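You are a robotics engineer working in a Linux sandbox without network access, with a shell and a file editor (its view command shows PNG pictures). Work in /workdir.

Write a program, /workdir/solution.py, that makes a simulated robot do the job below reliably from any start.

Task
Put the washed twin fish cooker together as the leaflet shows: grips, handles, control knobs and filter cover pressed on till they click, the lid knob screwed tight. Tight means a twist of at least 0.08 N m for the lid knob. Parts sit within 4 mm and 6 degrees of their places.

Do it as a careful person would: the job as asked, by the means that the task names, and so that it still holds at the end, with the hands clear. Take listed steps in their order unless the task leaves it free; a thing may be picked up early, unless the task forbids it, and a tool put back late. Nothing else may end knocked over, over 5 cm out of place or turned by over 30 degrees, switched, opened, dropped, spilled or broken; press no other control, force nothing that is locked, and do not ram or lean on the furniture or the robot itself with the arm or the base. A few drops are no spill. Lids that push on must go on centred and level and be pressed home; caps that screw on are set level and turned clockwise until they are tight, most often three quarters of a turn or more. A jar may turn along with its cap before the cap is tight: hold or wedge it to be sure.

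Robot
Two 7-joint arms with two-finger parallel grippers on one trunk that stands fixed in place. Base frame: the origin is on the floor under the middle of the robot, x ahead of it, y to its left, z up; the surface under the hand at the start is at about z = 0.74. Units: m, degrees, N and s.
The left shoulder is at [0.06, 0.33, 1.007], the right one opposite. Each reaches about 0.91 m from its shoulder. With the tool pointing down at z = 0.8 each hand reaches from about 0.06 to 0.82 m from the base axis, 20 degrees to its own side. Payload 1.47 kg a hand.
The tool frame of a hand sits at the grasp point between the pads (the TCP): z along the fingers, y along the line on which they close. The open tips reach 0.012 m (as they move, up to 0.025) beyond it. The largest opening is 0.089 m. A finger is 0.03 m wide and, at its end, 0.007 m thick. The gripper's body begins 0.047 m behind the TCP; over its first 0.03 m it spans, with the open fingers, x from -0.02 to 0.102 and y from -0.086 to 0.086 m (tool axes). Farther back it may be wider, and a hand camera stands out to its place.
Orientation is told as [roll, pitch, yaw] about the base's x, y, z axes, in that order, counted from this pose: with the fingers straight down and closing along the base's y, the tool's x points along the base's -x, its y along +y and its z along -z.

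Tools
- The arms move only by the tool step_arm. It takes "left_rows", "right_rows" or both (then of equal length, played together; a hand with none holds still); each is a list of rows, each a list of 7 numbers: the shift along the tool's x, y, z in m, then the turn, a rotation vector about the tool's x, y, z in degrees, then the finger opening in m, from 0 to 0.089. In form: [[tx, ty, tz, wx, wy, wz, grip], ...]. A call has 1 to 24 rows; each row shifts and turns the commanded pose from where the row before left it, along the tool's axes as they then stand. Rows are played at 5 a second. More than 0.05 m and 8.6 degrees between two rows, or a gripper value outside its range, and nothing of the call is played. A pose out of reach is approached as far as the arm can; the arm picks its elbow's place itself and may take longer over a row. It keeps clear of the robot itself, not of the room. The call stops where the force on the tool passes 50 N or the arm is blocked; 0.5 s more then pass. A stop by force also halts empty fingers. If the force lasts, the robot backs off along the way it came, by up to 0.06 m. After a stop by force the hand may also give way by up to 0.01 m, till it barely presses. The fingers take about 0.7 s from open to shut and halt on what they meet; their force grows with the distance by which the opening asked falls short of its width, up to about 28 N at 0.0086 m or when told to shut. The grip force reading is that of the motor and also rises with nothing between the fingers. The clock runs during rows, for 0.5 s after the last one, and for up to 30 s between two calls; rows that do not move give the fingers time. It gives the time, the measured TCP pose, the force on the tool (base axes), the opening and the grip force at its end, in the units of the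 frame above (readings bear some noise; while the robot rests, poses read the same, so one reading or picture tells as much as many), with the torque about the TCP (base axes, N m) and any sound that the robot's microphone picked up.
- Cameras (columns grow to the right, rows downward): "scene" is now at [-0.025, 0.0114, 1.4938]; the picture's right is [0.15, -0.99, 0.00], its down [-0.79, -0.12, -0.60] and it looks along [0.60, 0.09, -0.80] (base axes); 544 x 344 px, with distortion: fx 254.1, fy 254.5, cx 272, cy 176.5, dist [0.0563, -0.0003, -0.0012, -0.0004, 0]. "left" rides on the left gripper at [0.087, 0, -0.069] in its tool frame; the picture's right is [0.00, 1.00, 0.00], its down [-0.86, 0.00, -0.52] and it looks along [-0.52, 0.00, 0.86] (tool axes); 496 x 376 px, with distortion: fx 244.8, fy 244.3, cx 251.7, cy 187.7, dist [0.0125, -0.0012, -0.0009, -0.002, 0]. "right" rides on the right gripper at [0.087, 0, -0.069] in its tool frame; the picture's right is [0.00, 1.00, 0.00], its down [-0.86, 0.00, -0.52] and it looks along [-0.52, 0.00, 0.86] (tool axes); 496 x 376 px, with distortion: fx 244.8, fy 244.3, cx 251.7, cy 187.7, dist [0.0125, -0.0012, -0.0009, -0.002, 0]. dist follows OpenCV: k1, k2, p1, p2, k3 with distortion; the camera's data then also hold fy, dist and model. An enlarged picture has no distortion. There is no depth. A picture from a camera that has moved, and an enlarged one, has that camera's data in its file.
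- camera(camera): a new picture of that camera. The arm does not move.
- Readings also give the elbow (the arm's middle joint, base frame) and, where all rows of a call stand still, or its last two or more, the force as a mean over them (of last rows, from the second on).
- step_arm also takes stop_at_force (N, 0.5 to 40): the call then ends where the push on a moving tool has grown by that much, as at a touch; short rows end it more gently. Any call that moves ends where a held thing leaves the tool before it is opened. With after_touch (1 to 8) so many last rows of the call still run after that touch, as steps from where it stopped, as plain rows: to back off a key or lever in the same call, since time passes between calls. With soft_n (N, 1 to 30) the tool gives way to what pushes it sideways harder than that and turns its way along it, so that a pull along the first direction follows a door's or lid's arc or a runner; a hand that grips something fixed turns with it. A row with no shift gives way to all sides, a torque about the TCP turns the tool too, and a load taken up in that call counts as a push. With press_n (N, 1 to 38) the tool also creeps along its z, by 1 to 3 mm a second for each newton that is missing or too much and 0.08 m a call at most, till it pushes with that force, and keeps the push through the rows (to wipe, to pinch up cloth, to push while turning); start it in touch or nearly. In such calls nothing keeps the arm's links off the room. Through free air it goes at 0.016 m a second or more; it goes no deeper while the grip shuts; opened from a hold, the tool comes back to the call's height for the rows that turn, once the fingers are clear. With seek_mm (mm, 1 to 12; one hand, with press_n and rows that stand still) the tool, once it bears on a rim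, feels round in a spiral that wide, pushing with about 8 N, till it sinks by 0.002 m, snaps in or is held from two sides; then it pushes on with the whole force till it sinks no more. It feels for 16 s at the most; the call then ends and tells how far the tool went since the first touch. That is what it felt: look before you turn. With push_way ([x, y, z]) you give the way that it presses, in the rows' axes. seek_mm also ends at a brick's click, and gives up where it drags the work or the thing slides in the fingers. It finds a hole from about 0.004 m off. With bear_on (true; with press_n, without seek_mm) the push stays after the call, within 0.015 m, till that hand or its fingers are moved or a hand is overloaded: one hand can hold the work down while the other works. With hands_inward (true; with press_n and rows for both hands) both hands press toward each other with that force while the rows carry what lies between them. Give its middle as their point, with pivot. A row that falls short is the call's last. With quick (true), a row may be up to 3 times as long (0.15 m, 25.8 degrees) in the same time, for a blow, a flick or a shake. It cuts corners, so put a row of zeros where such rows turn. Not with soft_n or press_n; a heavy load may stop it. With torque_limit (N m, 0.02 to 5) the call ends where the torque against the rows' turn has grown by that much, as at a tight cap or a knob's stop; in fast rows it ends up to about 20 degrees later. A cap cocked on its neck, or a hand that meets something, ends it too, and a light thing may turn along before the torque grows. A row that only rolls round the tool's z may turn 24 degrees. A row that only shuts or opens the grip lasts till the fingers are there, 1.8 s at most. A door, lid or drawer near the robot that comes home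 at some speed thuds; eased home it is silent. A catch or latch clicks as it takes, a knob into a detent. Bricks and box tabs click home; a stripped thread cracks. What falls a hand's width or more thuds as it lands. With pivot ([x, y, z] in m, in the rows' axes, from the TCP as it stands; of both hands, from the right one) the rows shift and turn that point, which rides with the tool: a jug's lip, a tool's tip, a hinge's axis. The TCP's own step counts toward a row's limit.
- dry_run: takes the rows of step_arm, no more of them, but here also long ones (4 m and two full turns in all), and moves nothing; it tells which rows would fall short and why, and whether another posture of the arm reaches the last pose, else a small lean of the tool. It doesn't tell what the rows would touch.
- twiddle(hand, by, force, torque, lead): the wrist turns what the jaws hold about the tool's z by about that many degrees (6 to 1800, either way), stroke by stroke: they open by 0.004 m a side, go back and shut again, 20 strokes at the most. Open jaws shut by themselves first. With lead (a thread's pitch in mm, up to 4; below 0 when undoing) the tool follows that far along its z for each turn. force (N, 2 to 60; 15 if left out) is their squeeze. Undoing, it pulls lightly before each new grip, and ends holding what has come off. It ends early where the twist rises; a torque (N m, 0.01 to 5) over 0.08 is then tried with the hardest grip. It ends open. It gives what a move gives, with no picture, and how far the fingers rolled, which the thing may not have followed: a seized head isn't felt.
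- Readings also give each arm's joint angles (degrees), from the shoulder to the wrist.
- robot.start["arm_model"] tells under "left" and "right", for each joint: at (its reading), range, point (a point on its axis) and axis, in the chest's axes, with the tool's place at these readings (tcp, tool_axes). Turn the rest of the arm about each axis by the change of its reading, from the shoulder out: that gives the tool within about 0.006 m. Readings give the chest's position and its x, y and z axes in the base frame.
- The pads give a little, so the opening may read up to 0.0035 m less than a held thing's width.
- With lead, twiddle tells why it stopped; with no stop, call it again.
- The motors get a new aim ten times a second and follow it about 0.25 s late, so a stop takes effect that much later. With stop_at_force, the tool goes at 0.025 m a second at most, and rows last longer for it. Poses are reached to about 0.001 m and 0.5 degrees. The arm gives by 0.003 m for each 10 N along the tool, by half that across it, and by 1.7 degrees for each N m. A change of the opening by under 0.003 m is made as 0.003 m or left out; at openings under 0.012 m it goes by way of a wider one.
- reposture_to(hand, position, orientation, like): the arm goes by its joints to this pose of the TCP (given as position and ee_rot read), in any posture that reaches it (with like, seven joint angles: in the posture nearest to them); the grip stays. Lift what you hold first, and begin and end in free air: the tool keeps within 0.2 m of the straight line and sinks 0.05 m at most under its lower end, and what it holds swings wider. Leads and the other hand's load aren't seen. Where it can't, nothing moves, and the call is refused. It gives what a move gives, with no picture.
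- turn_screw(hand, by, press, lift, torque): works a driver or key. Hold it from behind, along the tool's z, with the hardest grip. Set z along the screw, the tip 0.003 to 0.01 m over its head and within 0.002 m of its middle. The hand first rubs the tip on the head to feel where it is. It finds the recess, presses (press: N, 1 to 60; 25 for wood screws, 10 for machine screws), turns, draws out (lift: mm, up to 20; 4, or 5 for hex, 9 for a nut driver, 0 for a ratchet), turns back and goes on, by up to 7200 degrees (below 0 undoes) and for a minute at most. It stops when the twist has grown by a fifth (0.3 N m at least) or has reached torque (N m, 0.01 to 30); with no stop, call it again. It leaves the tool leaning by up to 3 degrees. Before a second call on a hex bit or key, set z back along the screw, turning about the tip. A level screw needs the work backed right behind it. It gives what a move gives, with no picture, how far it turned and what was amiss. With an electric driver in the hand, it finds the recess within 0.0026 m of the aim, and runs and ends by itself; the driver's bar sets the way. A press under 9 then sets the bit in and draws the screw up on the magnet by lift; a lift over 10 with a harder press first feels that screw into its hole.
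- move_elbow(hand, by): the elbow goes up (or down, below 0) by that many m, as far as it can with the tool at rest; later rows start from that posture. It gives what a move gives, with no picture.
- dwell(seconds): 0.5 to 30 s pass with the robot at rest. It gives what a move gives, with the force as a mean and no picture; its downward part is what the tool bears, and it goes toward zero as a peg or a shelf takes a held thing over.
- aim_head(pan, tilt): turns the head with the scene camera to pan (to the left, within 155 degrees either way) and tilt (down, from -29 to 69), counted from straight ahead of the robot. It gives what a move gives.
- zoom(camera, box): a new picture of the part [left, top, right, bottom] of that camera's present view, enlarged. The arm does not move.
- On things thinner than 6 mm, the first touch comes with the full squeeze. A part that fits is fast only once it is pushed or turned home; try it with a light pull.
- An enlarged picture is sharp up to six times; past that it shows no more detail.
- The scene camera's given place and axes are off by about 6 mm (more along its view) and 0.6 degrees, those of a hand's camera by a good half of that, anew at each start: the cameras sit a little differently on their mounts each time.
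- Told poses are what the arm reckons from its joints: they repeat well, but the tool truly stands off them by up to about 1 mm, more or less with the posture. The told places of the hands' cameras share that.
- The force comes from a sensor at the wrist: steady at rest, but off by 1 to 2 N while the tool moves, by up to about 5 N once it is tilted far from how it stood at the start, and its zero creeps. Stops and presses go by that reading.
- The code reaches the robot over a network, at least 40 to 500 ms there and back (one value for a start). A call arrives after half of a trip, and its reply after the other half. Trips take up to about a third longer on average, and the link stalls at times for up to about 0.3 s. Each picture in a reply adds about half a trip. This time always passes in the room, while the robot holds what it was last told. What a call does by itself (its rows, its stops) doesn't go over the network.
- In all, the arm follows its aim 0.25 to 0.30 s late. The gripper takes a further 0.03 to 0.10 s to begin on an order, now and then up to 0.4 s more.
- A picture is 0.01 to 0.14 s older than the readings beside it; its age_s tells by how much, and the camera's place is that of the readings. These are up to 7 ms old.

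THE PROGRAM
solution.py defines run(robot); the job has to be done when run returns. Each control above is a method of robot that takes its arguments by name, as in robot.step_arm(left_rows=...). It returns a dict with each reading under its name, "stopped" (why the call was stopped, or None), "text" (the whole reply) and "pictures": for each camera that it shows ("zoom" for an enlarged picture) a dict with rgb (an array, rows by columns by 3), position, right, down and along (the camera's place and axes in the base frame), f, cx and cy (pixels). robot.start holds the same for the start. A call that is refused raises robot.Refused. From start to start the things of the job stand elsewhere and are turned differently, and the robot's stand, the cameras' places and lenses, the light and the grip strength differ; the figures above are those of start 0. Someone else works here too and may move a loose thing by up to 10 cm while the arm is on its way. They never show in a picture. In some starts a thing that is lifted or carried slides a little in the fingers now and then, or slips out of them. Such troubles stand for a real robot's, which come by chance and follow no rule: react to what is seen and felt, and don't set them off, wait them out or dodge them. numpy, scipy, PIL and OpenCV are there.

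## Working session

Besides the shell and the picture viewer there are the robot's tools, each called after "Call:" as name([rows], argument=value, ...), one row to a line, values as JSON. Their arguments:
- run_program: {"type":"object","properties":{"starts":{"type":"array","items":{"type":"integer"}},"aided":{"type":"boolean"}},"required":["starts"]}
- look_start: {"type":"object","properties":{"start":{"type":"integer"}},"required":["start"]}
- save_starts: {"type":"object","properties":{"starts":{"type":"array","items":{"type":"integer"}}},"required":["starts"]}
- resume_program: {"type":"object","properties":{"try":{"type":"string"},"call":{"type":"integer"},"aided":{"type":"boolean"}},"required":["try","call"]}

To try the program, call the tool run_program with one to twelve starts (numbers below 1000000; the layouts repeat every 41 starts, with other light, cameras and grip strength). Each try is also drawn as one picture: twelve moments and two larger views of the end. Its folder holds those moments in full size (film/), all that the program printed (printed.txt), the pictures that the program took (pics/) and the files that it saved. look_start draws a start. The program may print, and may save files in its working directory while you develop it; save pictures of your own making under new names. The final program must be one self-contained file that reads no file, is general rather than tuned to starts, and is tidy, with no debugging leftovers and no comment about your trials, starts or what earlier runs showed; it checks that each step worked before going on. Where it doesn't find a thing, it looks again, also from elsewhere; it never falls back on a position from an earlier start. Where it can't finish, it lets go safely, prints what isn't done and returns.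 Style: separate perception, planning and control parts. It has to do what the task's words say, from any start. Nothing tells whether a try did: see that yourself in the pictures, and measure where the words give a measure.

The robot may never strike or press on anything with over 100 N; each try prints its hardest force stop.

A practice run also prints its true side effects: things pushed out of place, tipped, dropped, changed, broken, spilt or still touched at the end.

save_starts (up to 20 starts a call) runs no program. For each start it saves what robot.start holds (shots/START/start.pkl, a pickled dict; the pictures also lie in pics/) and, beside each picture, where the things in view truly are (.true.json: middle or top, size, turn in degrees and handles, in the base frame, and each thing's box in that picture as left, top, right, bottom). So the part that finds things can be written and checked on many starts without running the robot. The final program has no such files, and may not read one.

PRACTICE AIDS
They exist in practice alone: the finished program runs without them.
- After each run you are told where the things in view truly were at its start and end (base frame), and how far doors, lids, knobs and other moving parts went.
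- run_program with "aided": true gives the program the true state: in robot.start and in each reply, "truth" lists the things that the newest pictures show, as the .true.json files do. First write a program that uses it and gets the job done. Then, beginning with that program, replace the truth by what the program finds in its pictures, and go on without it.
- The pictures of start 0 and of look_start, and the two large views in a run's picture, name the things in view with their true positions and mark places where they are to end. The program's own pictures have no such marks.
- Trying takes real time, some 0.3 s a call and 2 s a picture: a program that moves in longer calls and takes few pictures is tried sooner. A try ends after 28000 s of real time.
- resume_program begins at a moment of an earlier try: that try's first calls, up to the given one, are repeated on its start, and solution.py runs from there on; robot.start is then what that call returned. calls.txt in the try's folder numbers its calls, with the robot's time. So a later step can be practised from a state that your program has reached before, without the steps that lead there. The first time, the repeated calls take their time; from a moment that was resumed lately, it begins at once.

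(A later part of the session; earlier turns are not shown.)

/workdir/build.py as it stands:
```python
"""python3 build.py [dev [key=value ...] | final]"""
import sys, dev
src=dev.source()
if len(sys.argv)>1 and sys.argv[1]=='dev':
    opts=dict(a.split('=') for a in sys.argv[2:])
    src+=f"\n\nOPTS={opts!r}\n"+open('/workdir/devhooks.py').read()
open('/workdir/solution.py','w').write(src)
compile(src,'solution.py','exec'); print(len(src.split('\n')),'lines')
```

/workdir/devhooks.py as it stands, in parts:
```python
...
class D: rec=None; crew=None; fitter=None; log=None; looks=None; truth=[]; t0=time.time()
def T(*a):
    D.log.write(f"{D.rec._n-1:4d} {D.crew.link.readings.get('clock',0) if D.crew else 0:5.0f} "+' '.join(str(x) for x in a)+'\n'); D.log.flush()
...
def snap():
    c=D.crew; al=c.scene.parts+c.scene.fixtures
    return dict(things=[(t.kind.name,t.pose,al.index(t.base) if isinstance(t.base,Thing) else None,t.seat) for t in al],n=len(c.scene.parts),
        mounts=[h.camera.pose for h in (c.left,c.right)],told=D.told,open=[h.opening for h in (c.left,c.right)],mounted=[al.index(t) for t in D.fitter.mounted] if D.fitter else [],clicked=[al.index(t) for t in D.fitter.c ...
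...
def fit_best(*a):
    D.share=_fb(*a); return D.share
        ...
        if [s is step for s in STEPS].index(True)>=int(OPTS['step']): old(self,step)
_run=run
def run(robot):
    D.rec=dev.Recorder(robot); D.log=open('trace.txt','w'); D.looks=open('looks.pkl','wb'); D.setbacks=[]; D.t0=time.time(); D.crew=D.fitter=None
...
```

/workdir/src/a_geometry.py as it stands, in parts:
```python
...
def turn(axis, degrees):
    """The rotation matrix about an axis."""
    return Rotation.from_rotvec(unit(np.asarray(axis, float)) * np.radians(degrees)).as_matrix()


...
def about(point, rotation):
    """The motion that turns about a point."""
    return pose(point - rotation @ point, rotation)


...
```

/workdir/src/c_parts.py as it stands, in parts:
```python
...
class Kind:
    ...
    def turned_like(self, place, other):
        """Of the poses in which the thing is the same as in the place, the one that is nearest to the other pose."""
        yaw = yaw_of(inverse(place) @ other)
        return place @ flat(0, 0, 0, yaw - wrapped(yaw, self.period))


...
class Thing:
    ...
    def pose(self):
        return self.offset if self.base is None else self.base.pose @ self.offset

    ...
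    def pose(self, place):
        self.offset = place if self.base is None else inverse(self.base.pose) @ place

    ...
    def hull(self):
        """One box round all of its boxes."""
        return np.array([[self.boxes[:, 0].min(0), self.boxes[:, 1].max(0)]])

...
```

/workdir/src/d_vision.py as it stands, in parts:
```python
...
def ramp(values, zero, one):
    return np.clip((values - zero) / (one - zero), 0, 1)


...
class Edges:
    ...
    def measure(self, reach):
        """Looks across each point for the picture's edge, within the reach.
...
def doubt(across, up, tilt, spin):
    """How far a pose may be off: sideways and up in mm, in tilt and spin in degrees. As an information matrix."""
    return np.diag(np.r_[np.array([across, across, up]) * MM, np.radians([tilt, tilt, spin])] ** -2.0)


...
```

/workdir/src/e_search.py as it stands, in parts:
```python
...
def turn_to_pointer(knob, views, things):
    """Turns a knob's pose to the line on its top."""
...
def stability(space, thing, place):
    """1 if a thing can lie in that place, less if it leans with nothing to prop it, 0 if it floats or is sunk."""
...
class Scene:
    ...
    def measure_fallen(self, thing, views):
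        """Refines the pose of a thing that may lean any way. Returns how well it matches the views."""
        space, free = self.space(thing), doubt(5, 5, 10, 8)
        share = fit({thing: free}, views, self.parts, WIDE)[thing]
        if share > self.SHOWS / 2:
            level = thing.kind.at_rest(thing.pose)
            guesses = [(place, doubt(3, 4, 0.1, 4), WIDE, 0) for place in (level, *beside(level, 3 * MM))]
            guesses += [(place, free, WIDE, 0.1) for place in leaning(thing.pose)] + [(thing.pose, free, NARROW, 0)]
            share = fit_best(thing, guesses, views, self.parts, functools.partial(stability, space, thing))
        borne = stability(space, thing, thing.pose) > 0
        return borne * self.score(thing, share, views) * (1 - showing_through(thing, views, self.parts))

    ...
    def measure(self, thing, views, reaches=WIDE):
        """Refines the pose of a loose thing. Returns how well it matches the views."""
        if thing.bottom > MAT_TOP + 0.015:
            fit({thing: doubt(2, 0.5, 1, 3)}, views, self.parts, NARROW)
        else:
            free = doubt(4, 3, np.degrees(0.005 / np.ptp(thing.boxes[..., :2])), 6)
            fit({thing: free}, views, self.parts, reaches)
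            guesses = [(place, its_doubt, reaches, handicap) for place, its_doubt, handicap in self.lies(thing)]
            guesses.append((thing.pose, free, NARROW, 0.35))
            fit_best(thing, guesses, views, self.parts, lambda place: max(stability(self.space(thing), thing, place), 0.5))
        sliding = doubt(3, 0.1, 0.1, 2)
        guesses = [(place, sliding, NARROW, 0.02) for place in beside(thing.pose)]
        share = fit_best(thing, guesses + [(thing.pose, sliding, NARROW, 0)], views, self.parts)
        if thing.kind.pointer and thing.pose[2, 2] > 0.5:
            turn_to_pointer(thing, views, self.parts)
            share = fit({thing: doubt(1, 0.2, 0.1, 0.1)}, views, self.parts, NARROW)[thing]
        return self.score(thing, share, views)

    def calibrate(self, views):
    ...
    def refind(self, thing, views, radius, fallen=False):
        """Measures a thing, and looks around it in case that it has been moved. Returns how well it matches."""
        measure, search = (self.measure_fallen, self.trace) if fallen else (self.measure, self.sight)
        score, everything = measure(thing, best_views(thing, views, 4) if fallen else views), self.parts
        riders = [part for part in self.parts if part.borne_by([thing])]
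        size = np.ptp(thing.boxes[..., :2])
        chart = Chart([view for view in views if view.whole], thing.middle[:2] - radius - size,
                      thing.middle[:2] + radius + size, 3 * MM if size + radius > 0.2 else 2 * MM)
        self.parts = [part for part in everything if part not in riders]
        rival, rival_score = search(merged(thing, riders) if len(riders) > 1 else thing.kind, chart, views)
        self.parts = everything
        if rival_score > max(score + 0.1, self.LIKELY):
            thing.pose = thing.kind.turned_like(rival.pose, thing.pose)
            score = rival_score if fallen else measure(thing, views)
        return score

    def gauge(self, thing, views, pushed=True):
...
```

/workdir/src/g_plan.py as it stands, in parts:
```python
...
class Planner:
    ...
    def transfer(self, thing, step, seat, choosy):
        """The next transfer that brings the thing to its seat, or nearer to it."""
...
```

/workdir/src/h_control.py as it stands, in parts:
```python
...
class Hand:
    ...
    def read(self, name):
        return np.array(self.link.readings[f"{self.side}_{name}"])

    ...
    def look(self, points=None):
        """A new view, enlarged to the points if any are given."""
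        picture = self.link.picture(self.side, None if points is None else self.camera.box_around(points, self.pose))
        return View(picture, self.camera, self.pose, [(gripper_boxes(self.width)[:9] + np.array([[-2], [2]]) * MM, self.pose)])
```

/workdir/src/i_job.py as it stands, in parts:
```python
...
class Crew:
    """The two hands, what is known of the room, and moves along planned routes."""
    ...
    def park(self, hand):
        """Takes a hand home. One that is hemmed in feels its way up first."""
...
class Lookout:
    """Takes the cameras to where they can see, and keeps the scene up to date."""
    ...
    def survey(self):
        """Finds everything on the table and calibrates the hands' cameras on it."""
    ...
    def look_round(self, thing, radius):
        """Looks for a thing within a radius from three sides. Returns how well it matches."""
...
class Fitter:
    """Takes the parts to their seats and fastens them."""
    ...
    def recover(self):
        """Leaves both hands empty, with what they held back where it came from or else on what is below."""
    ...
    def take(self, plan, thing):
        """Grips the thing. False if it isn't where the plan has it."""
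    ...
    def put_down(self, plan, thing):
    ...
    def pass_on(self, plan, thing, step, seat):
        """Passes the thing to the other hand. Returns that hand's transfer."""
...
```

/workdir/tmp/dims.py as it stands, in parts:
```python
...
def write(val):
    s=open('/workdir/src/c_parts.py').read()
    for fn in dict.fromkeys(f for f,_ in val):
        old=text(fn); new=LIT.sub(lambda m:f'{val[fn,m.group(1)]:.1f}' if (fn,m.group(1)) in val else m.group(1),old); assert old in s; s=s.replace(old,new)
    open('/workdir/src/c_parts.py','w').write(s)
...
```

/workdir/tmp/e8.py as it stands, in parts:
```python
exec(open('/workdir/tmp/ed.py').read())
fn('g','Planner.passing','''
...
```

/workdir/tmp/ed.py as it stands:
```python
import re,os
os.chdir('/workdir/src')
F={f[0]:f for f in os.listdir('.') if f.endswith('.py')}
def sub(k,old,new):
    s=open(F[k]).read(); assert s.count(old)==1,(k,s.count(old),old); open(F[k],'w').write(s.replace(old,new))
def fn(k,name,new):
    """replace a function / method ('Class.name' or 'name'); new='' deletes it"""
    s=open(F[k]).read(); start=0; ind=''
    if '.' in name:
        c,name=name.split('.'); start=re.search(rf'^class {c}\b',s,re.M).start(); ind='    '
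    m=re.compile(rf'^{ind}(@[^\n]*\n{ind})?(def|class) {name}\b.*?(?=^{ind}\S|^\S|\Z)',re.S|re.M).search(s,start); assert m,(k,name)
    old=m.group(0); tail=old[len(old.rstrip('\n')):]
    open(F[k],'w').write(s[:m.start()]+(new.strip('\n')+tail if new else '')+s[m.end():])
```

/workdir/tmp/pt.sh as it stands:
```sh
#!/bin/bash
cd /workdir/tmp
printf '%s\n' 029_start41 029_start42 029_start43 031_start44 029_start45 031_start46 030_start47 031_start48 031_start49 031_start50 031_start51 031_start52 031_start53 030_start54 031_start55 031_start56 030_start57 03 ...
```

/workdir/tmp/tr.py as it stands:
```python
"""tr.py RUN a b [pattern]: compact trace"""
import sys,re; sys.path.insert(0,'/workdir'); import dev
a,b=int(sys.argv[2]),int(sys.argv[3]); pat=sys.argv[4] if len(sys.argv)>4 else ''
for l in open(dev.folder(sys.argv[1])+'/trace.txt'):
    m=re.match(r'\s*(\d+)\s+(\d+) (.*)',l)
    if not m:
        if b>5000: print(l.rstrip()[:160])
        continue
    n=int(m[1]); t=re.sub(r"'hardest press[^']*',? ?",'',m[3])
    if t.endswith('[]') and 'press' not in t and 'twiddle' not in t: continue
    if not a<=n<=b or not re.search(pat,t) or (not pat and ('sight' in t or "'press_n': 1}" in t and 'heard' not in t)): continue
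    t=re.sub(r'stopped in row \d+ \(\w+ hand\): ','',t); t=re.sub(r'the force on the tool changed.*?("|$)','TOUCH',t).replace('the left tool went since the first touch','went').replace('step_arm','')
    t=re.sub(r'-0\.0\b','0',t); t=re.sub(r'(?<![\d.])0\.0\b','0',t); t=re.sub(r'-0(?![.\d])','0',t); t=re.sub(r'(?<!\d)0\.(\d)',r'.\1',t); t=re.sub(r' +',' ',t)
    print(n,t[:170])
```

```bash
cd /workdir/tmp && cat > e1.py <<'EOF'
exec(open('/workdir/tmp/ed.py').read())
sub('e','''        if rival_score > max(score + 0.1, self.LIKELY):
            thing.pose = thing.kind.turned_like(rival.pose, thing.pose)
            score = rival_score if fallen else measure(thing, views)
        return score
''','''        if rival_score < self.LIKELY or rival_score < score + 0.1 * ramp(gap(rival.pose, thing.pose)[0], 0.01, 0.03):
            return score
        before, thing.pose = thing.pose, thing.kind.turned_like(rival.pose, thing.pose)
        rival_score = rival_score if fallen else measure(thing, views)
        if rival_score < score:
            thing.pose = before
        return max(score, rival_score)
''')
EOF
python e1.py; cd /workdir/tmp; python tr.py 031_start44 245 345 'HUNT|SETB|plan|measure|landed|heard|STEP' | cut -c1-130; echo; python tr.py 031_start46 225 420 'HUNT|SETB|plan|measure|landed|heard|STEP' | cut -c1-130
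```

```text
245  > (330.1 225.6 826.3) F [0, -.3, -.4] w 0 ['the held thing left the tool; the commanded pose is now the measured one']
245 SETBACK the left hand was the held thing left the tool; the commanded pose is now the measured one
265  HUNT .16 red knob .86 (335 259 754)y48t179 ERR(1 0 -3)y-9t179/0 5s
275  HUNT .03 red knob .69 (334 260 754)y50t179 ERR(0 1 -3)y-7t179/0 2s
275  plan right pass hold (0 0 -19)y120t0 tilt 1 open 52/30 to (480 0 1077)y-180t90 1.2s
284  measure red knob .57 (334 257 757)y50t180 (-.8 -3.0 3.0)[.3 -1.3 .1] ERR(0 -2 0)y-7t180/0
284  measure red knob .83 (333 258 740)y57t0 (-.1 .4 0)[1.6 .2 1.6] ERR(-1 -1 0)y0t0/0
284  plan left FINAL hold (-1 -2 30)y-120t175 tilt 5 open 52/30 to (456 194 900)y90t0 1.4s
292  measure red knob .76 (335 259 740)y57t0 (1.4 1.2 .1)[0 0 0] ERR(1 0 1)y0t0/0
305  landed True (.1 -1.1 1.7)[-.2 -.1 .3]
306  > {'press_n': 24} (458.4 192.7 926.9) F [-1.9, -.1, 21.4] w 29.3 ['heard: snap']
315 STEP 6 white knob real 824s
315  plan left FINAL hold (0 0 30)y180t180 tilt 0 open 52/30 to (456 270 900)y90t0 .8s
320  measure white knob .56 (279 765 748)y-50t0 (-.9 .2 .2)[0 0 1.6] ERR(-1 1 1)y1t0/0
320  measure white knob .56 (279 765 748)y-50t0 (.1 0 -1.1)[2.8 2.2 -3.0] ERR(-1 1 1)y1t0/0
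337  > {'press_n': 8, 'seek_mm': 5} (452.0 267.9 931.6) F [2.9, -.1, -.8] w 30.0 ['went: [-.0044, -.0017, .0006]', 'it sank and be
338  landed True (-1.9 3.7 1.8)[-1.3 0 .1]
339  > {'press_n': 24} (452.3 268.1 928.4) F [2.5, -.2, 21.8] w 30.0 ['heard: snap']

228 STEP 5 red knob real 717s
228  plan left FINAL hold (0 0 30)y0t180 tilt 0 open 52/30 to (689 290 900)y-93t0 .6s
233  measure red knob .77 (261 907 748)y36t0 (.7 -1.0 -.1)[0 0 -.5] ERR(0 0 0)y0t0/0
239  > (693.1 560.6 791.0) F [.1, 0, .2] w 0 ['the held thing left the tool; the commanded pose is now the measured one']
239 SETBACK the left hand was the held thing left the tool; the commanded pose is now the measured one
259  HUNT .16 red knob .67 (658 592 752)y119t85 ERR(0 0 -2)y-177t85/84 7s
274  HUNT .03 red knob .80 (658 592 754)y119t84 ERR(0 0 0)y-177t84/84 5s
274  plan left stage hold (0 19 12)y-90t100 tilt 6 open 52/30 to (500 575 762)y-121t84 3.4s
280  measure red knob .35 (658 592 754)y120t90 (.3 .1 0)[-7.0 3.0 .9] ERR(0 0 -1)y-176t90/84
280  measure red knob .43 (665 596 755)y-113t38 (-.3 0 .7)[-40.4 -11.2 -57.9] ERR(5 2 7)y-49t38/84
280  plan left stage hold (12 -7 32)y150t150 tilt 10 open 52/30 to (500 575 748)y-90t0 2.4s
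283  measure red knob .49 (667 596 756)y-68t39 (1.6 -.5 .9)[27.5 11.1 41.1] ERR(7 2 8)y-4t39/84
283  plan left stage hold (0 -14 32)y90t150 tilt 9 open 52/30 to (500 575 748)y-90t0 1.2s
286  measure red knob .46 (667 597 757)y-76t40 (-.1 1.1 .7)[-2.1 1.2 -7.2] ERR(7 3 8)y-12t40/84
292 SETBACK the fingers missed the red knob
311  HUNT .16 red knob .69 (652 602 753)y120t84 ERR(0 0 -1)y-166t84/84 5s
326  HUNT .03 red knob .79 (652 602 753)y120t84 ERR(0 0 -1)y-166t84/84 10s
326  plan left stage hold (0 19 12)y-90t100 tilt 5 open 43/30 to (450 550 762)y60t84 9.6s
332  measure red knob .36 (652 602 754)y120t90 (.1 .1 .4)[-1.4 5.8 -.2] ERR(0 0 -1)y-166t90/84
344  plan left stage hold (0 17 29)y90t140 tilt 50 open 52/30 to (450 450 740)y90t0 6.7s
351  measure red knob .54 (450 550 761)y65t85 (-1.1 .4 -.5)[-2.5 -4.6 4.2] ERR(-1 0 -1)y-164t85/84
364  plan left FINAL hold (0 0 30)y0t180 tilt 0 open 52/30 to (689 290 900)y-94t0 .5s
370  measure red knob .77 (450 451 740)y102t0 (-.1 .8 0)[0 0 12.2] ERR(0 0 1)y0t0/0
370  plan left FINAL hold (0 0 30)y0t180 tilt 0 open 52/30 to (689 290 900)y-94t0 1.6s
373  measure red knob .77 (450 451 740)y102t0 (-.3 .2 0)[0 0 .2] ERR(0 0 1)y0t0/0
386  landed True (.7 1.4 1.4)[-.4 -.2 -.1]
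387  > {'press_n': 24} (689.6 288.9 929.2) F [3.1, .8, 21.9] w 29.9 ['heard: snap']
397 STEP 6 white knob real 1032s
397  plan left FINAL hold (0 0 30)y180t180 tilt 0 open 52/30 to (685 214 900)y-93t0 1.8s
402  measure white knob .57 (283 813 748)y-83t0 (-.5 -.2 .1)[0 0 1.3] ERR(-1 0 1)y1t0/0
402  measure white knob .57 (283 813 748)y-83t0 (.1 0 -1.2)[2.8 .5 -2.5] ERR(-1 0 1)y1t0/0
417  landed True (-1.1 .6 1.4)[-.1 .2 .1]
418  > {'press_n': 24} (684.5 215.3 929.8) F [.9, -.2, 22.3] w 29.9 ['heard: snap']
```

```bash
cd /workdir/tmp && head -5 dr.py; python dr.py 029 030 031 2>&1 | cut -c1-170 | head -50; sed -n '/^def pointer_shape/,/^def guard_shape/p;/^def cup_shape/,/^def fingers_shape/p' ../src/c_parts.py; cat ../src/b_shape.py | sed -n '1,200p' | grep -n "def \|\"\"\"" 
```

```text
"""python dr.py RUN.. : drops"""
from rp import *
for r in sys.argv[1:]:
    R=Run(r); step=''; g=None
    for l in open(R.dir+'/trace.txt'):
030 305 guard left from (302 201 798) at (301 201 950) dt 2.4 -> ('(300 199 770)', -90.0, 0)
031 245 red knob left from (275 850 777) at (330 226 826) dt 9.5 -> ('(334 259 748)', 57.0, 0)
def pointer_shape():
    s = Shape(0.7)
    s.paint(rectangle(-1, 1, -13, -3), 17, 1)
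    return s


def knob_shape(colour):
    s = Shape(2)
    s.post(0, 0, 30, 0, 10.8, 0.5)
    s.post(0, 0, 29, 10.8, 17, 2, foot=False, crease=True)
    s.spacing = 1
    s.paint(rectangle(-1, 1, -13, -3), 17, 1)
    s.tint(colour, (-7, 7), (-5, 0, 5), 14)
    return s


def guard_shape():
def cup_shape():
    s = Shape(2)
    outer, inner = centred(32.7, 42.5, 4), centred(27, 36.7, 1.5)
    s.prism(outer, 0, 40, 1.2)
    s.prism(inner[::-1], 0, 40, 1, foot=False)
    s.solid(-16, 16, -21, 21, 0, 39)
    s.tint(ORANGE, (-10, 0, 10), (-15, 0, 15), 32)
    return s


def grip_shape():
    s = Shape(2)
    s.block(-11.5, 11.5, -41.7, 41.7, 0, 14, 0.3, shade=1)
    s.block(-11.5, 11.5, -41.7, 41.7, 14, 23.4, 3, shade=1, foot=False)
    s.tint(DARK, (-5, 5), (-34, -17, 0, 17, 34), 18)
    return s


def handle_shape():
    s = Shape(2)
    s.block(-11.7, 11.7, 30.6, 60.2, 0, 17.7, 1.2, shade=1)
    s.block(-10.8, 10.8, -59, 30.6, 1.2, 16.4, 3)
    s.tint(DARK, (-5, 5), (38, 45, 52), 14)
    s.tint(RED, (-4, 4), (-50, -33, -15, 2, 20), 13)
    return s


def filter_shape(colour):
    s = Shape(2)
    s.block(-28.4, 28.4, -20.3, 20.3, 0, 8.8, 0.8, shade=1 if colour == DARK else 0)
    s.tint(colour, (-22, -8, 8, 22), (-14, 0, 14), 8)
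    return s


def cover_shape():
    s = Shape(2)
    s.block(-36.8, 36.8, -28.8, 28.8, 0, 12, 1, shade=1)
    for slot in range(7):
        s.paint(centred(4.3, 38.3, 0, (slot - 3) * 8.7), 12, -1)
    s.tint(DARK, (-28, -10, 10, 28), (-24, 24), 11)
    return s


def lid_knob_shape():
    s = Shape(1.5)
    s.post(0, 0, 33.4, 15.2, 28.2, 2, shade=1)
    s.post(0, 0, 17.5, 0, 15.2, 0.5, shade=1)
    s.prism(circle(2.8, count=12)[::-1], 0, 5, shade=-1, crease=True)
    s.tint(DARK, (-9, 0, 9), (-9, 0, 9), 21.5)
    return s


def fingers_shape():
10:def rectangle(x0, x1, y0, y1, corner=0.0):
11:    """A counter-clockwise outline, with rounded corners if asked."""
19:def centred(width, depth, corner=0.0, x=0.0, y=0.0):
23:def circle(radius, x=0.0, y=0.0, count=24):
29:    """Points along a thing's edges, coloured spots, and boxes that fill it. Given in mm, kept in m.
34:    """
36:    def __init__(self, spacing):
42:    def line(self, start, end, face_a, face_b, radius=0.0, shade=0, crease=False):
49:    def prism(self, outline, z0, z1, radius=0.0, shade=0, crease=False, foot=True):
50:        """The edges of an upright prism; a clockwise outline gives those of a hole."""
62:    def block(self, x0, x1, y0, y1, z0, z1, radius=0.0, **style):
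66:    def post(self, x, y, diameter, z0, z1, radius=0.0, **style):
71:    def paint(self, outline, z, shade):
72:        """The border of a mark on a level face."""
77:    def tube(self, points, diameter, bend, shade=0):
78:        """The straight runs of a tube whose runs follow the axes."""
87:    def tint(self, colour, xs, ys, z):
91:    def solid(self, x0, x1, y0, y1, z0, z1):
94:    def walls(self, outer, inner, z0, z1):
95:        """Fills the room between two rectangles."""
102:def corners(boxes):
103:    """The eight corners of each box."""
```

```bash
cd /workdir/tmp && python dr.py $(ls -d ../runs/0{29,30,31}_* | xargs -n1 basename) 2>&1 | cut -c1-170 | head -60
```

```text
start43 830 charcoal filter left from (470 621 1157) at (502 -50 790) dt 93.1 -> ('(500 -51 752)', 0.0, 0)
start44 88 side grip left from (267 406 778) at (334 306 828) dt 4.4 -> ('(336 295 752)', -99.0, 0)
start44 419 guard left from (300 200 797) at (300 201 892) dt 2.0 -> ('(299 200 770)', -91.0, 0)
start44 717 charcoal filter left from (501 -49 779) at (501 -48 946) dt 3.6 -> ('(438 -55 752)', 60.0, 180)
start44 771 lid knob right from (698 -438 783) at (697 -438 1053) dt 3.3 -> None
start44 824 lid knob right from (696 -426 782) at (696 -427 1014) dt 3.0 -> ('(720 -410 754)', 25.0, 180)
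start48 676 charcoal filter left from (475 -76 779) at (505 -13 946) dt 4.0 -> ('(509 26 752)', -11.0, 180)
start49 181 heater left from (571 500 870) at (570 501 980) dt 1.9 -> ('(481 499 817)', -90.0, 0)
start50 524 basket left from (310 -210 844) at (317 -104 877) dt 241.3 -> ('(302 -55 795)', 0.0, 0)
start44 305 guard left from (302 201 798) at (301 201 950) dt 2.4 -> ('(300 199 770)', -90.0, 0)
start52 192 red knob left from (269 908 778) at (269 908 964) dt 2.8 -> ('(490 2400 15)', -129.0, 84)
start53 635 filter cover left from (450 -101 768) at (599 148 934) dt 7.5 -> None
start55 244 guard right from (529 -356 806) at (528 -357 960) dt 2.6 -> ('(531 -357 778)', -132.0, 0)
start55 631 filter cover right from (761 -277 770) at (633 -151 790) dt 3.9 -> None
start56 56 drip cup left from (262 722 794) at (262 722 872) dt 1.7 -> ('(262 721 768)', -74.0, 0)
start56 359 handle left from (717 33 778) at (715 34 921) dt 2.2 -> ('(717 31 757)', 12.0, 0)
start56 437 grease filter left from (524 -0 777) at (568 276 944) dt 6.6 -> ('(568 266 892)', 77.0, 29)
start58 145 heater left from (613 468 871) at (613 469 979) dt 1.8 -> ('(537 463 817)', -81.0, 0)
start59 159 side grip left from (284 436 776) at (329 403 792) dt 4.5 -> ('(326 401 772)', -150.0, 8)
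start59 393 basket left from (281 -321 836) at (279 -316 1028) dt 2.8 -> ('(321 -404 795)', 29.0, 0)
start59 416 basket right from (346 -438 840) at (377 -300 860) dt 4.1 -> ('(337 -291 795)', 59.0, 0)
start59 462 handle left from (662 31 776) at (662 31 903) dt 2.4 -> ('(664 11 757)', -2.0, 0)
start59 729 filter cover right from (691 -278 770) at (474 -76 789) dt 5.0 -> ('(496 -89 754)', 0.0, 0)
start60 171 heater left from (575 551 870) at (575 551 991) dt 2.2 -> ('(511 550 817)', -82.0, 0)
start60 487 grease filter left from (525 0 777) at (528 256 943) dt 7.2 -> ('(525 236 895)', -83.0, 0)
start44 245 red knob left from (275 850 777) at (330 226 826) dt 9.5 -> ('(334 259 748)', 57.0, 0)
start46 174 heater left from (591 599 870) at (591 599 973) dt 2.0 -> ('(506 588 817)', -84.0, 0)
start46 239 red knob left from (260 908 778) at (693 561 791) dt 9.3 -> ('(665 596 755)', -64.0, 84)
start46 588 lid left from (476 -37 780) at (477 -37 834) dt 2.2 -> ('(478 -60 763)', 1.0, 0)
start49 179 red knob left from (252 825 777) at (577 747 800) dt 5.1 -> ('(535 797 756)', -95.0, 0)
start55 300 basket left from (333 -87 846) at (311 0 866) dt 4.0 -> ('(325 -23 795)', -3.0, 0)
start56 247 guard left from (514 -276 804) at (471 -219 884) dt 4.5 -> ('(508 -256 778)', -4.0, 0)
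start59 501 lid left from (476 -44 780) at (476 -43 869) dt 2.3 -> ('(476 -62 763)', 0.0, 0)
start59 645 charcoal filter right from (689 -200 773) at (576 -141 794) dt 3.6 -> ('(642 -167 752)', -1.0, 0)
start59 717 charcoal filter left from (476 -76 776) at (446 83 899) dt 4.9 -> ('(449 68 749)', 4.0, 11)
start59 786 charcoal filter left from (451 -0 773) at (562 264 926) dt 19.6 -> ('(563 263 885)', -173.0, 0)
start60 653 charcoal filter right from (689 -200 774) at (547 -122 795) dt 4.1 -> ('(584 -140 752)', -5.0, 0)
start60 732 lid knob left from (470 619 1157) at (470 619 1157) dt 8.1 -> None
```

```bash
cd /workdir && python - <<'EOF'
s=open('devhooks.py').read()
s=s.replace("_run=run\n",'''def exp_flip(robot):
    crew=Crew(robot); lookout=Lookout(crew); F=Fitter(crew,lookout); D.fitter=F; lookout.survey(); S=crew.scene; P=crew.planner
    pickle.dump(snap(),open('state_0.pkl','wb'))
    n=int(os.getcwd().split('start')[-1]) if 'start' in os.getcwd() else int(abs(robot.start['left_position'][0])*1e4)
    groups=[(RED_KNOB,GRIP,COVER),(WHITE_KNOB,HANDLE,CUP),(COVER,HANDLE,GRIP)]
    def seat_of(step): return (S.all(HOUSING)[0].pose if step.base is HOUSING else seat_of([s for s in STEPS if s.part is step.base][0]))@pose(np.array(step.seat)*MM)
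    def flip(t): t.pose=t.pose@about(t.hull.mean(1)[0],turn((0,1,0),180))
    for kind in groups[n%3]:
        t=min(S.all(kind),key=lambda t:np.linalg.norm(t.middle-crew.left.arm.shoulder)); step=[s for s in STEPS if s.part is kind][0]; seat=seat_of(step)
        T('STEP',0,kind.name)
        try:
            lookout.look_round(t,.03); 
            if t.pose[2,2]<0: flip(t)
            for really_up in (True,False):
                flip(t)
                def check(hand,thing):
                    if really_up: flip(thing)
                    V=[hand.look(),hand.look(thing.corners)]; S.refind(thing,V,.12) if really_up else S.measure(thing,V)
                    if really_up: flip(thing)
                lookout.check_on=check
                for _ in range(4):
                    plan=P.transfer(t,step,seat,True)
                    if not F.take(plan,t): continue
                    passed=plan.taken_by
                    if passed: plan=F.pass_on(plan,t,step,seat)
                    F.put_down(plan,t)
                    if passed: break
                T('FLIPPED',kind.name,really_up); b=t.pose; lookout.look_round(t,.03)
                if t.pose[2,2]<0: flip(t)
        except Setback:
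            F.recover()
    for h in P.hands: crew.park(h)
import os
_run=globals()['exp_'+OPTS['exp']] if 'exp' in OPTS else run
''')
open('devhooks.py','w').write(s)
EOF
cd tmp; cat > e1.py <<'EOF'
exec(open('/workdir/tmp/ed.py').read())
sub('e','''            share = fit_best(thing, guesses, views, self.parts, functools.partial(stability, space, thing))
''','''            share = fit_best(thing, guesses, views, self.parts, functools.partial(stability, space, thing))
            share = self.orient(thing, views, share)
''')
sub('e','''        if thing.kind.pointer and thing.pose[2, 2] > 0.5:
            turn_to_pointer(thing, views, self.parts)
            share = fit({thing: doubt(1, 0.2, 0.1, 0.1)}, views, self.parts, NARROW)[thing]
        return self.score(thing, share, views)
''','''        return self.score(thing, self.orient(thing, views, share), views)

    def orient(self, thing, views, share):
        """Turns a knob that shows its pointer the right way round. Returns the share of its edges that is then found."""
        if thing.kind.pointer and thing.pose[2, 2] > 0.5:
            turn_to_pointer(thing, views, self.parts)
            return fit({thing: doubt(1, 0.2, 0.1, 0.1)}, views, self.parts, NARROW)[thing]
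        return share
''')
EOF
python e1.py; cd /workdir; python build.py dev exp=flip secs=2400 cap=12
```

```text
2861 lines
```

Call:
run_program(starts=[82,84,86,87,90,91], aided=true)

```text
start 82: the program ran to its end; ended at 663 s after 348 calls; force stops 0; side effects: none; picture: runs/033_start82/film.png
truly, at the start (base frame, m): fish cooker housing middle [0.631, 0.259, 0.802], turned -82.0 degrees; enamel oil pot middle [0.592, 0.857, 0.798], turned -174.0 degrees; heater unit middle [0.525, 0.561, 0.817], turned -92.0 degrees; element guard middle [0.53, -0.365, 0.778], turned 173.0 degrees; small fry basket middle [0.358, 0.141, 0.787], turned 98.0 degrees; small fry basket middle [0.339, -0.268, 0.795], turned 0.0 degrees; drip cup middle [0.344, 0.645, 0.768], turned -45.0 degrees; fish cooker lid middle [0.536, -0.055, 0.763], turned 0.0 degrees; grease filter middle [0.74, -0.13, 0.752], turned 0.0 degrees; charcoal filter middle [0.74, -0.2, 0.752], turned 0.0 degrees; red heat knob middle [0.285, 0.912, 0.755], turned -131.0 degrees; white timer knob middle [0.327, 0.796, 0.756], turned 178.0 degrees; basket handle middle [0.713, -0.013, 0.757], turned 0.0 degrees; side grip middle [0.332, 0.593, 0.76], turned -92.0 degrees; basket handle middle [0.767, -0.013, 0.757], turned 0.0 degrees; side grip middle [0.342, 0.493, 0.76], turned -36.0 degrees
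truly, at the end (base frame, m): fish cooker housing middle [0.631, 0.259, 0.802], turned -82.0 degrees; enamel oil pot middle [0.592, 0.857, 0.798], turned -174.0 degrees; heater unit middle [0.525, 0.561, 0.817], turned -92.0 degrees; element guard middle [0.53, -0.365, 0.778], turned 173.0 degrees; small fry basket middle [0.358, 0.141, 0.787], turned 98.0 degrees; small fry basket middle [0.339, -0.268, 0.795], turned 0.0 degrees; drip cup middle [0.351, -0.124, 0.768], turned 90.0 degrees; fish cooker lid middle [0.536, -0.055, 0.763], turned 0.0 degrees; grease filter middle [0.74, -0.13, 0.752], turned 0.0 degrees; charcoal filter middle [0.74, -0.2, 0.752], turned 0.0 degrees; white timer knob middle [0.327, 0.796, 0.756], turned 178.0 degrees; basket handle middle [0.349, -0.024, 0.757], turned 0.0 degrees; side grip middle [0.332, 0.593, 0.76], turned -92.0 degrees; basket handle middle [0.767, -0.013, 0.757], turned 0.0 degrees; side grip middle [0.342, 0.493, 0.76], turned -36.0 degrees; filter cover middle [0.74, -0.278, 0.754], turned 0.0 degrees
real 618s ['0:the fingers missed the white knob']

start 84: the program ran to its end; ended at 7 s after 1 calls; force stops 0; side effects: none; picture: runs/033_start84/film.png
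truly, at the start (base frame, m): fish cooker housing middle [0.62, 0.245, 0.802], turned 168.0 degrees; enamel oil pot middle [0.593, 0.855, 0.798], turned -71.0 degrees; heater unit middle [0.557, 0.576, 0.817], turned -87.0 degrees; element guard middle [0.484, -0.308, 0.778], turned 98.0 degrees; small fry basket middle [0.335, -0.073, 0.795], turned -2.0 degrees; small fry basket middle [0.329, -0.266, 0.795], turned -2.0 degrees; drip cup middle [0.366, 0.684, 0.768], turned -89.0 degrees; fish cooker lid middle [0.532, -0.058, 0.763], turned -2.0 degrees; grease filter middle [0.723, -0.134, 0.752], turned -87.0 degrees; charcoal filter middle [0.751, -0.202, 0.752], turned 2.0 degrees; red heat knob middle [0.419, 0.851, 0.756], turned 22.0 degrees; white timer knob middle [0.355, 0.88, 0.756], turned 80.0 degrees; basket handle middle [0.717, -0.016, 0.757], turned 2.0 degrees; side grip middle [0.331, 0.575, 0.76], turned -37.0 degrees; basket handle middle [0.771, -0.014, 0.757], turned 2.0 degrees; side grip middle [0.299, 0.389, 0.752], turned -173.0 degrees
truly, at the end (base frame, m): fish cooker housing middle [0.62, 0.245, 0.802], turned 168.0 degrees; enamel oil pot middle [0.593, 0.855, 0.798], turned -71.0 degrees; heater unit middle [0.557, 0.576, 0.817], turned -87.0 degrees; element guard middle [0.484, -0.308, 0.778], turned 98.0 degrees; small fry basket middle [0.335, -0.073, 0.795], turned -2.0 degrees; small fry basket middle [0.329, -0.266, 0.795], turned -2.0 degrees; drip cup middle [0.366, 0.684, 0.768], turned -89.0 degrees; fish cooker lid middle [0.532, -0.058, 0.763], turned -2.0 degrees; grease filter middle [0.723, -0.134, 0.752], turned -87.0 degrees; charcoal filter middle [0.751, -0.202, 0.752], turned 2.0 degrees; red heat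 knob middle [0.419, 0.851, 0.756], turned 22.0 degrees; white timer knob middle [0.355, 0.88, 0.756], turned 80.0 degrees; basket handle middle [0.717, -0.016, 0.757], turned 2.0 degrees; side grip middle [0.331, 0.575, 0.76], turned -37.0 degrees; basket handle middle [0.771, -0.014, 0.757], turned 2.0 degrees; side grip middle [0.299, 0.389, 0.752], turned -173.0 degrees
back(f"the {hand.side} hand has no safe route")
<run_path>.Setback: the left hand has no safe route

real 5s ['0:the left hand has no safe route', '0:the left hand has no safe route']

start 86: the program ran to its end; ended at 810 s after 395 calls; force stops 0; side effects: none; picture: runs/033_start86/film.png
truly, at the start (base frame, m): fish cooker housing middle [0.513, 0.244, 0.802], turned -15.0 degrees; enamel oil pot middle [0.522, 0.864, 0.798], turned -18.0 degrees; heater unit middle [0.509, 0.588, 0.817], turned -82.0 degrees; element guard middle [0.491, -0.369, 0.778], turned -16.0 degrees; small fry basket middle [0.289, -0.048, 0.795], turned 0.0 degrees; small fry basket middle [0.289, -0.268, 0.795], turned 0.0 degrees; drip cup middle [0.282, 0.633, 0.768], turned -80.0 degrees; fish cooker lid middle [0.486, -0.055, 0.763], turned 0.0 degrees; grease filter middle [0.69, -0.13, 0.752], turned 0.0 degrees; charcoal filter middle [0.69, -0.2, 0.752], turned 0.0 degrees; red heat knob middle [0.238, 0.902, 0.756], turned -42.0 degrees; white timer knob middle [0.312, 0.835, 0.756], turned -142.0 degrees; basket handle middle [0.663, -0.013, 0.757], turned 0.0 degrees; side grip middle [0.314, 0.588, 0.76], turned -82.0 degrees; basket handle middle [0.717, -0.013, 0.757], turned 0.0 degrees; side grip middle [0.311, 0.504, 0.76], turned -48.0 degrees
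truly, at the end (base frame, m): fish cooker housing middle [0.513, 0.244, 0.802], turned -15.0 degrees; enamel oil pot middle [0.522, 0.864, 0.798], turned -18.0 degrees; heater unit middle [0.509, 0.588, 0.817], turned -82.0 degrees; element guard middle [0.491, -0.369, 0.778], turned -16.0 degrees; small fry basket middle [0.289, -0.048, 0.795], turned 0.0 degrees; small fry basket middle [0.289, -0.268, 0.795], turned 0.0 degrees; drip cup middle [0.282, 0.633, 0.768], turned -80.0 degrees; fish cooker lid middle [0.486, -0.055, 0.763], turned 0.0 degrees; grease filter middle [0.69, -0.13, 0.752], turned 0.0 degrees; charcoal filter middle [0.69, -0.2, 0.752], turned 0.0 degrees; white timer knob middle [0.312, 0.835, 0.756], turned -142.0 degrees; basket handle middle [0.325, 0.326, 0.749], turned 0.0 degrees; side grip middle [0.314, 0.588, 0.76], turned -82.0 degrees; basket handle middle [0.717, -0.013, 0.757], turned 0.0 degrees; side grip middle [0.603, 0.423, 0.752], turned -119.0 degrees; filter cover middle [0.301, 0.102, 0.75], turned 150.0 degrees
real 759s []

start 87: the program ran to its end; ended at 179 s after 90 calls; force stops 0; side effects: twin heat knob is still touched; picture: runs/033_start87/film.png
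truly, at the start (base frame, m): fish cooker housing middle [0.582, 0.253, 0.802], turned -94.0 degrees; enamel oil pot middle [0.473, 0.827, 0.798], turned 6.0 degrees; heater unit middle [0.506, 0.589, 0.817], turned -84.0 degrees; element guard middle [0.508, -0.363, 0.778], turned -166.0 degrees; small fry basket middle [0.281, -0.059, 0.795], turned 1.0 degrees; small fry basket middle [0.285, -0.279, 0.795], turned 1.0 degrees; drip cup middle [0.341, 0.668, 0.768], turned -4.0 degrees; fish cooker lid middle [0.478, -0.061, 0.763], turned 1.0 degrees; grease filter middle [0.69, -0.13, 0.752], turned 0.0 degrees; charcoal filter middle [0.69, -0.2, 0.752], turned 0.0 degrees; red heat knob middle [0.261, 0.907, 0.756], turned 36.0 degrees; white timer knob middle [0.284, 0.813, 0.756], turned -84.0 degrees; basket handle middle [0.663, -0.013, 0.757], turned 0.0 degrees; side grip middle [0.283, 0.396, 0.752], turned -7.0 degrees; basket handle middle [0.717, -0.013, 0.757], turned 0.0 degrees; side grip middle [0.281, 0.534, 0.76], turned -174.0 degrees
truly, at the end (base frame, m): fish cooker housing middle [0.582, 0.253, 0.802], turned -94.0 degrees; enamel oil pot middle [0.473, 0.827, 0.798], turned 6.0 degrees; heater unit middle [0.506, 0.589, 0.817], turned -84.0 degrees; element guard middle [0.508, -0.363, 0.778], turned -166.0 degrees; small fry basket middle [0.281, -0.059, 0.795], turned 1.0 degrees; small fry basket middle [0.285, -0.279, 0.795], turned 1.0 degrees; drip cup middle [0.341, 0.668, 0.768], turned -4.0 degrees; fish cooker lid middle [0.478, -0.061, 0.763], turned 1.0 degrees; grease filter middle [0.69, -0.13, 0.752], turned 0.0 degrees; charcoal filter middle [0.69, -0.2, 0.752], turned 0.0 degrees; red heat knob middle [0.484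, -0.007, 1.078], turned -178.0 degrees; white timer knob middle [0.284, 0.813, 0.756], turned -84.0 degrees; basket handle middle [0.663, -0.013, 0.757], turned 0.0 degrees; side grip middle [0.283, 0.396, 0.752], turned -7.0 degrees; basket handle middle [0.717, -0.013, 0.757], turned 0.0 degrees; filter cover middle [0.69, -0.278, 0.754], turned 0.0 degrees
                       ^^^^^^^^^^^^^^^^^^
AttributeError: 'NoneType' object has no attribute 'hand'

real 243s ['0:there is no room to stand the red knob']

start 90: the program ran to its end; ended at 204 s after 91 calls; force stops 0; side effects: twin heat knob is still touched; picture: runs/033_start90/film.png
truly, at the start (base frame, m): fish cooker housing middle [0.563, 0.191, 0.802], turned -93.0 degrees; enamel oil pot middle [0.52, 0.765, 0.798], turned -138.0 degrees; heater unit middle [0.484, 0.501, 0.817], turned -91.0 degrees; element guard middle [0.501, -0.412, 0.778], turned 59.0 degrees; small fry basket middle [0.289, -0.073, 0.795], turned -2.0 degrees; small fry basket middle [0.289, -0.318, 0.795], turned 0.0 degrees; drip cup middle [0.29, 0.615, 0.768], turned -63.0 degrees; fish cooker lid middle [0.486, -0.105, 0.763], turned 0.0 degrees; grease filter middle [0.69, -0.18, 0.752], turned 0.0 degrees; charcoal filter middle [0.69, -0.25, 0.752], turned 0.0 degrees; red heat knob middle [0.252, 0.826, 0.756], turned -80.0 degrees; white timer knob middle [0.279, 0.719, 0.756], turned 178.0 degrees; basket handle middle [0.663, -0.063, 0.757], turned 0.0 degrees; side grip middle [0.321, 0.336, 0.752], turned 45.0 degrees; basket handle middle [0.717, -0.063, 0.757], turned 0.0 degrees; side grip middle [0.307, 0.518, 0.76], turned 118.0 degrees
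truly, at the end (base frame, m): fish cooker housing middle [0.563, 0.191, 0.802], turned -93.0 degrees; enamel oil pot middle [0.52, 0.765, 0.798], turned -138.0 degrees; heater unit middle [0.484, 0.501, 0.817], turned -91.0 degrees; element guard middle [0.501, -0.412, 0.778], turned 59.0 degrees; small fry basket middle [0.289, -0.073, 0.795], turned -2.0 degrees; small fry basket middle [0.289, -0.318, 0.795], turned 0.0 degrees; drip cup middle [0.29, 0.615, 0.768], turned -63.0 degrees; fish cooker lid middle [0.486, -0.105, 0.763], turned 0.0 degrees; grease filter middle [0.69, -0.18, 0.752], turned 0.0 degrees; charcoal filter middle [0.69, -0.25, 0.752], turned 0.0 degrees; red heat knob middle [0.48, -0.008, 1.075], turned 2.0 degrees; white timer knob middle [0.279, 0.719, 0.756], turned 178.0 degrees; basket handle middle [0.663, -0.063, 0.757], turned 0.0 degrees; side grip middle [0.321, 0.336, 0.752], turned 45.0 degrees; basket handle middle [0.717, -0.063, 0.757], turned 0.0 degrees; side grip middle [0.307, 0.518, 0.76], turned 118.0 degrees
                       ^^^^^^^^^^^^^^^^^^
AttributeError: 'NoneType' object has no attribute 'hand'

real 255s ['0:there is no room to stand the red knob']

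start 91: the program ran to its end; ended at 228 s after 90 calls; force stops 0; side effects: twin time knob is still touched; picture: runs/033_start91/film.png
truly, at the start (base frame, m): fish cooker housing middle [0.557, 0.243, 0.802], turned -88.0 degrees; enamel oil pot middle [0.468, 0.824, 0.798], turned -99.0 degrees; heater unit middle [0.49, 0.553, 0.817], turned -95.0 degrees; element guard middle [0.471, -0.332, 0.778], turned -96.0 degrees; small fry basket middle [0.289, -0.048, 0.795], turned 0.0 degrees; small fry basket middle [0.307, -0.25, 0.795], turned 170.0 degrees; drip cup middle [0.353, 0.657, 0.768], turned 174.0 degrees; fish cooker lid middle [0.513, -0.046, 0.76], turned 0.0 degrees; grease filter middle [0.69, -0.13, 0.752], turned 0.0 degrees; charcoal filter middle [0.657, -0.256, 0.752], turned -100.0 degrees; red heat knob middle [0.258, 0.838, 0.755], turned 146.0 degrees; white timer knob middle [0.313, 0.91, 0.756], turned 58.0 degrees; basket handle middle [0.663, -0.013, 0.757], turned 0.0 degrees; side grip middle [0.323, 0.495, 0.76], turned 160.0 degrees; basket handle middle [0.719, -0.019, 0.757], turned 173.0 degrees; side grip middle [0.275, 0.377, 0.752], turned -141.0 degrees
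truly, at the end (base frame, m): fish cooker housing middle [0.557, 0.243, 0.802], turned -88.0 degrees; enamel oil pot middle [0.468, 0.824, 0.798], turned -99.0 degrees; heater unit middle [0.49, 0.553, 0.817], turned -95.0 degrees; element guard middle [0.471, -0.332, 0.778], turned -96.0 degrees; small fry basket middle [0.289, -0.048, 0.795], turned 0.0 degrees; small fry basket middle [0.307, -0.25, 0.795], turned 170.0 degrees; drip cup middle [0.353, 0.657, 0.768], turned 174.0 degrees; fish cooker lid middle [0.513, -0.046, 0.76], turned 0.0 degrees; grease filter middle [0.69, -0.13, 0.752], turned 0.0 degrees; charcoal filter middle [0.657, -0.256, 0.752], turned -100.0 degrees; red heat knob middle [0.258, 0.838, 0.755], turned 146.0 degrees; white timer knob middle [0.479, -0.009, 1.076], turned -1.0 degrees; basket handle middle [0.663, -0.013, 0.757], turned 0.0 degrees; side grip middle [0.323, 0.495, 0.76], turned 160.0 degrees; basket handle middle [0.719, -0.019, 0.757], turned 173.0 degrees; side grip middle [0.275, 0.377, 0.752], turned -141.0 degrees
                       ^^^^^^^^^^^^^^^^^^
AttributeError: 'NoneType' object has no attribute 'hand'

real 255s ['0:there is no room to stand the white knob']
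```

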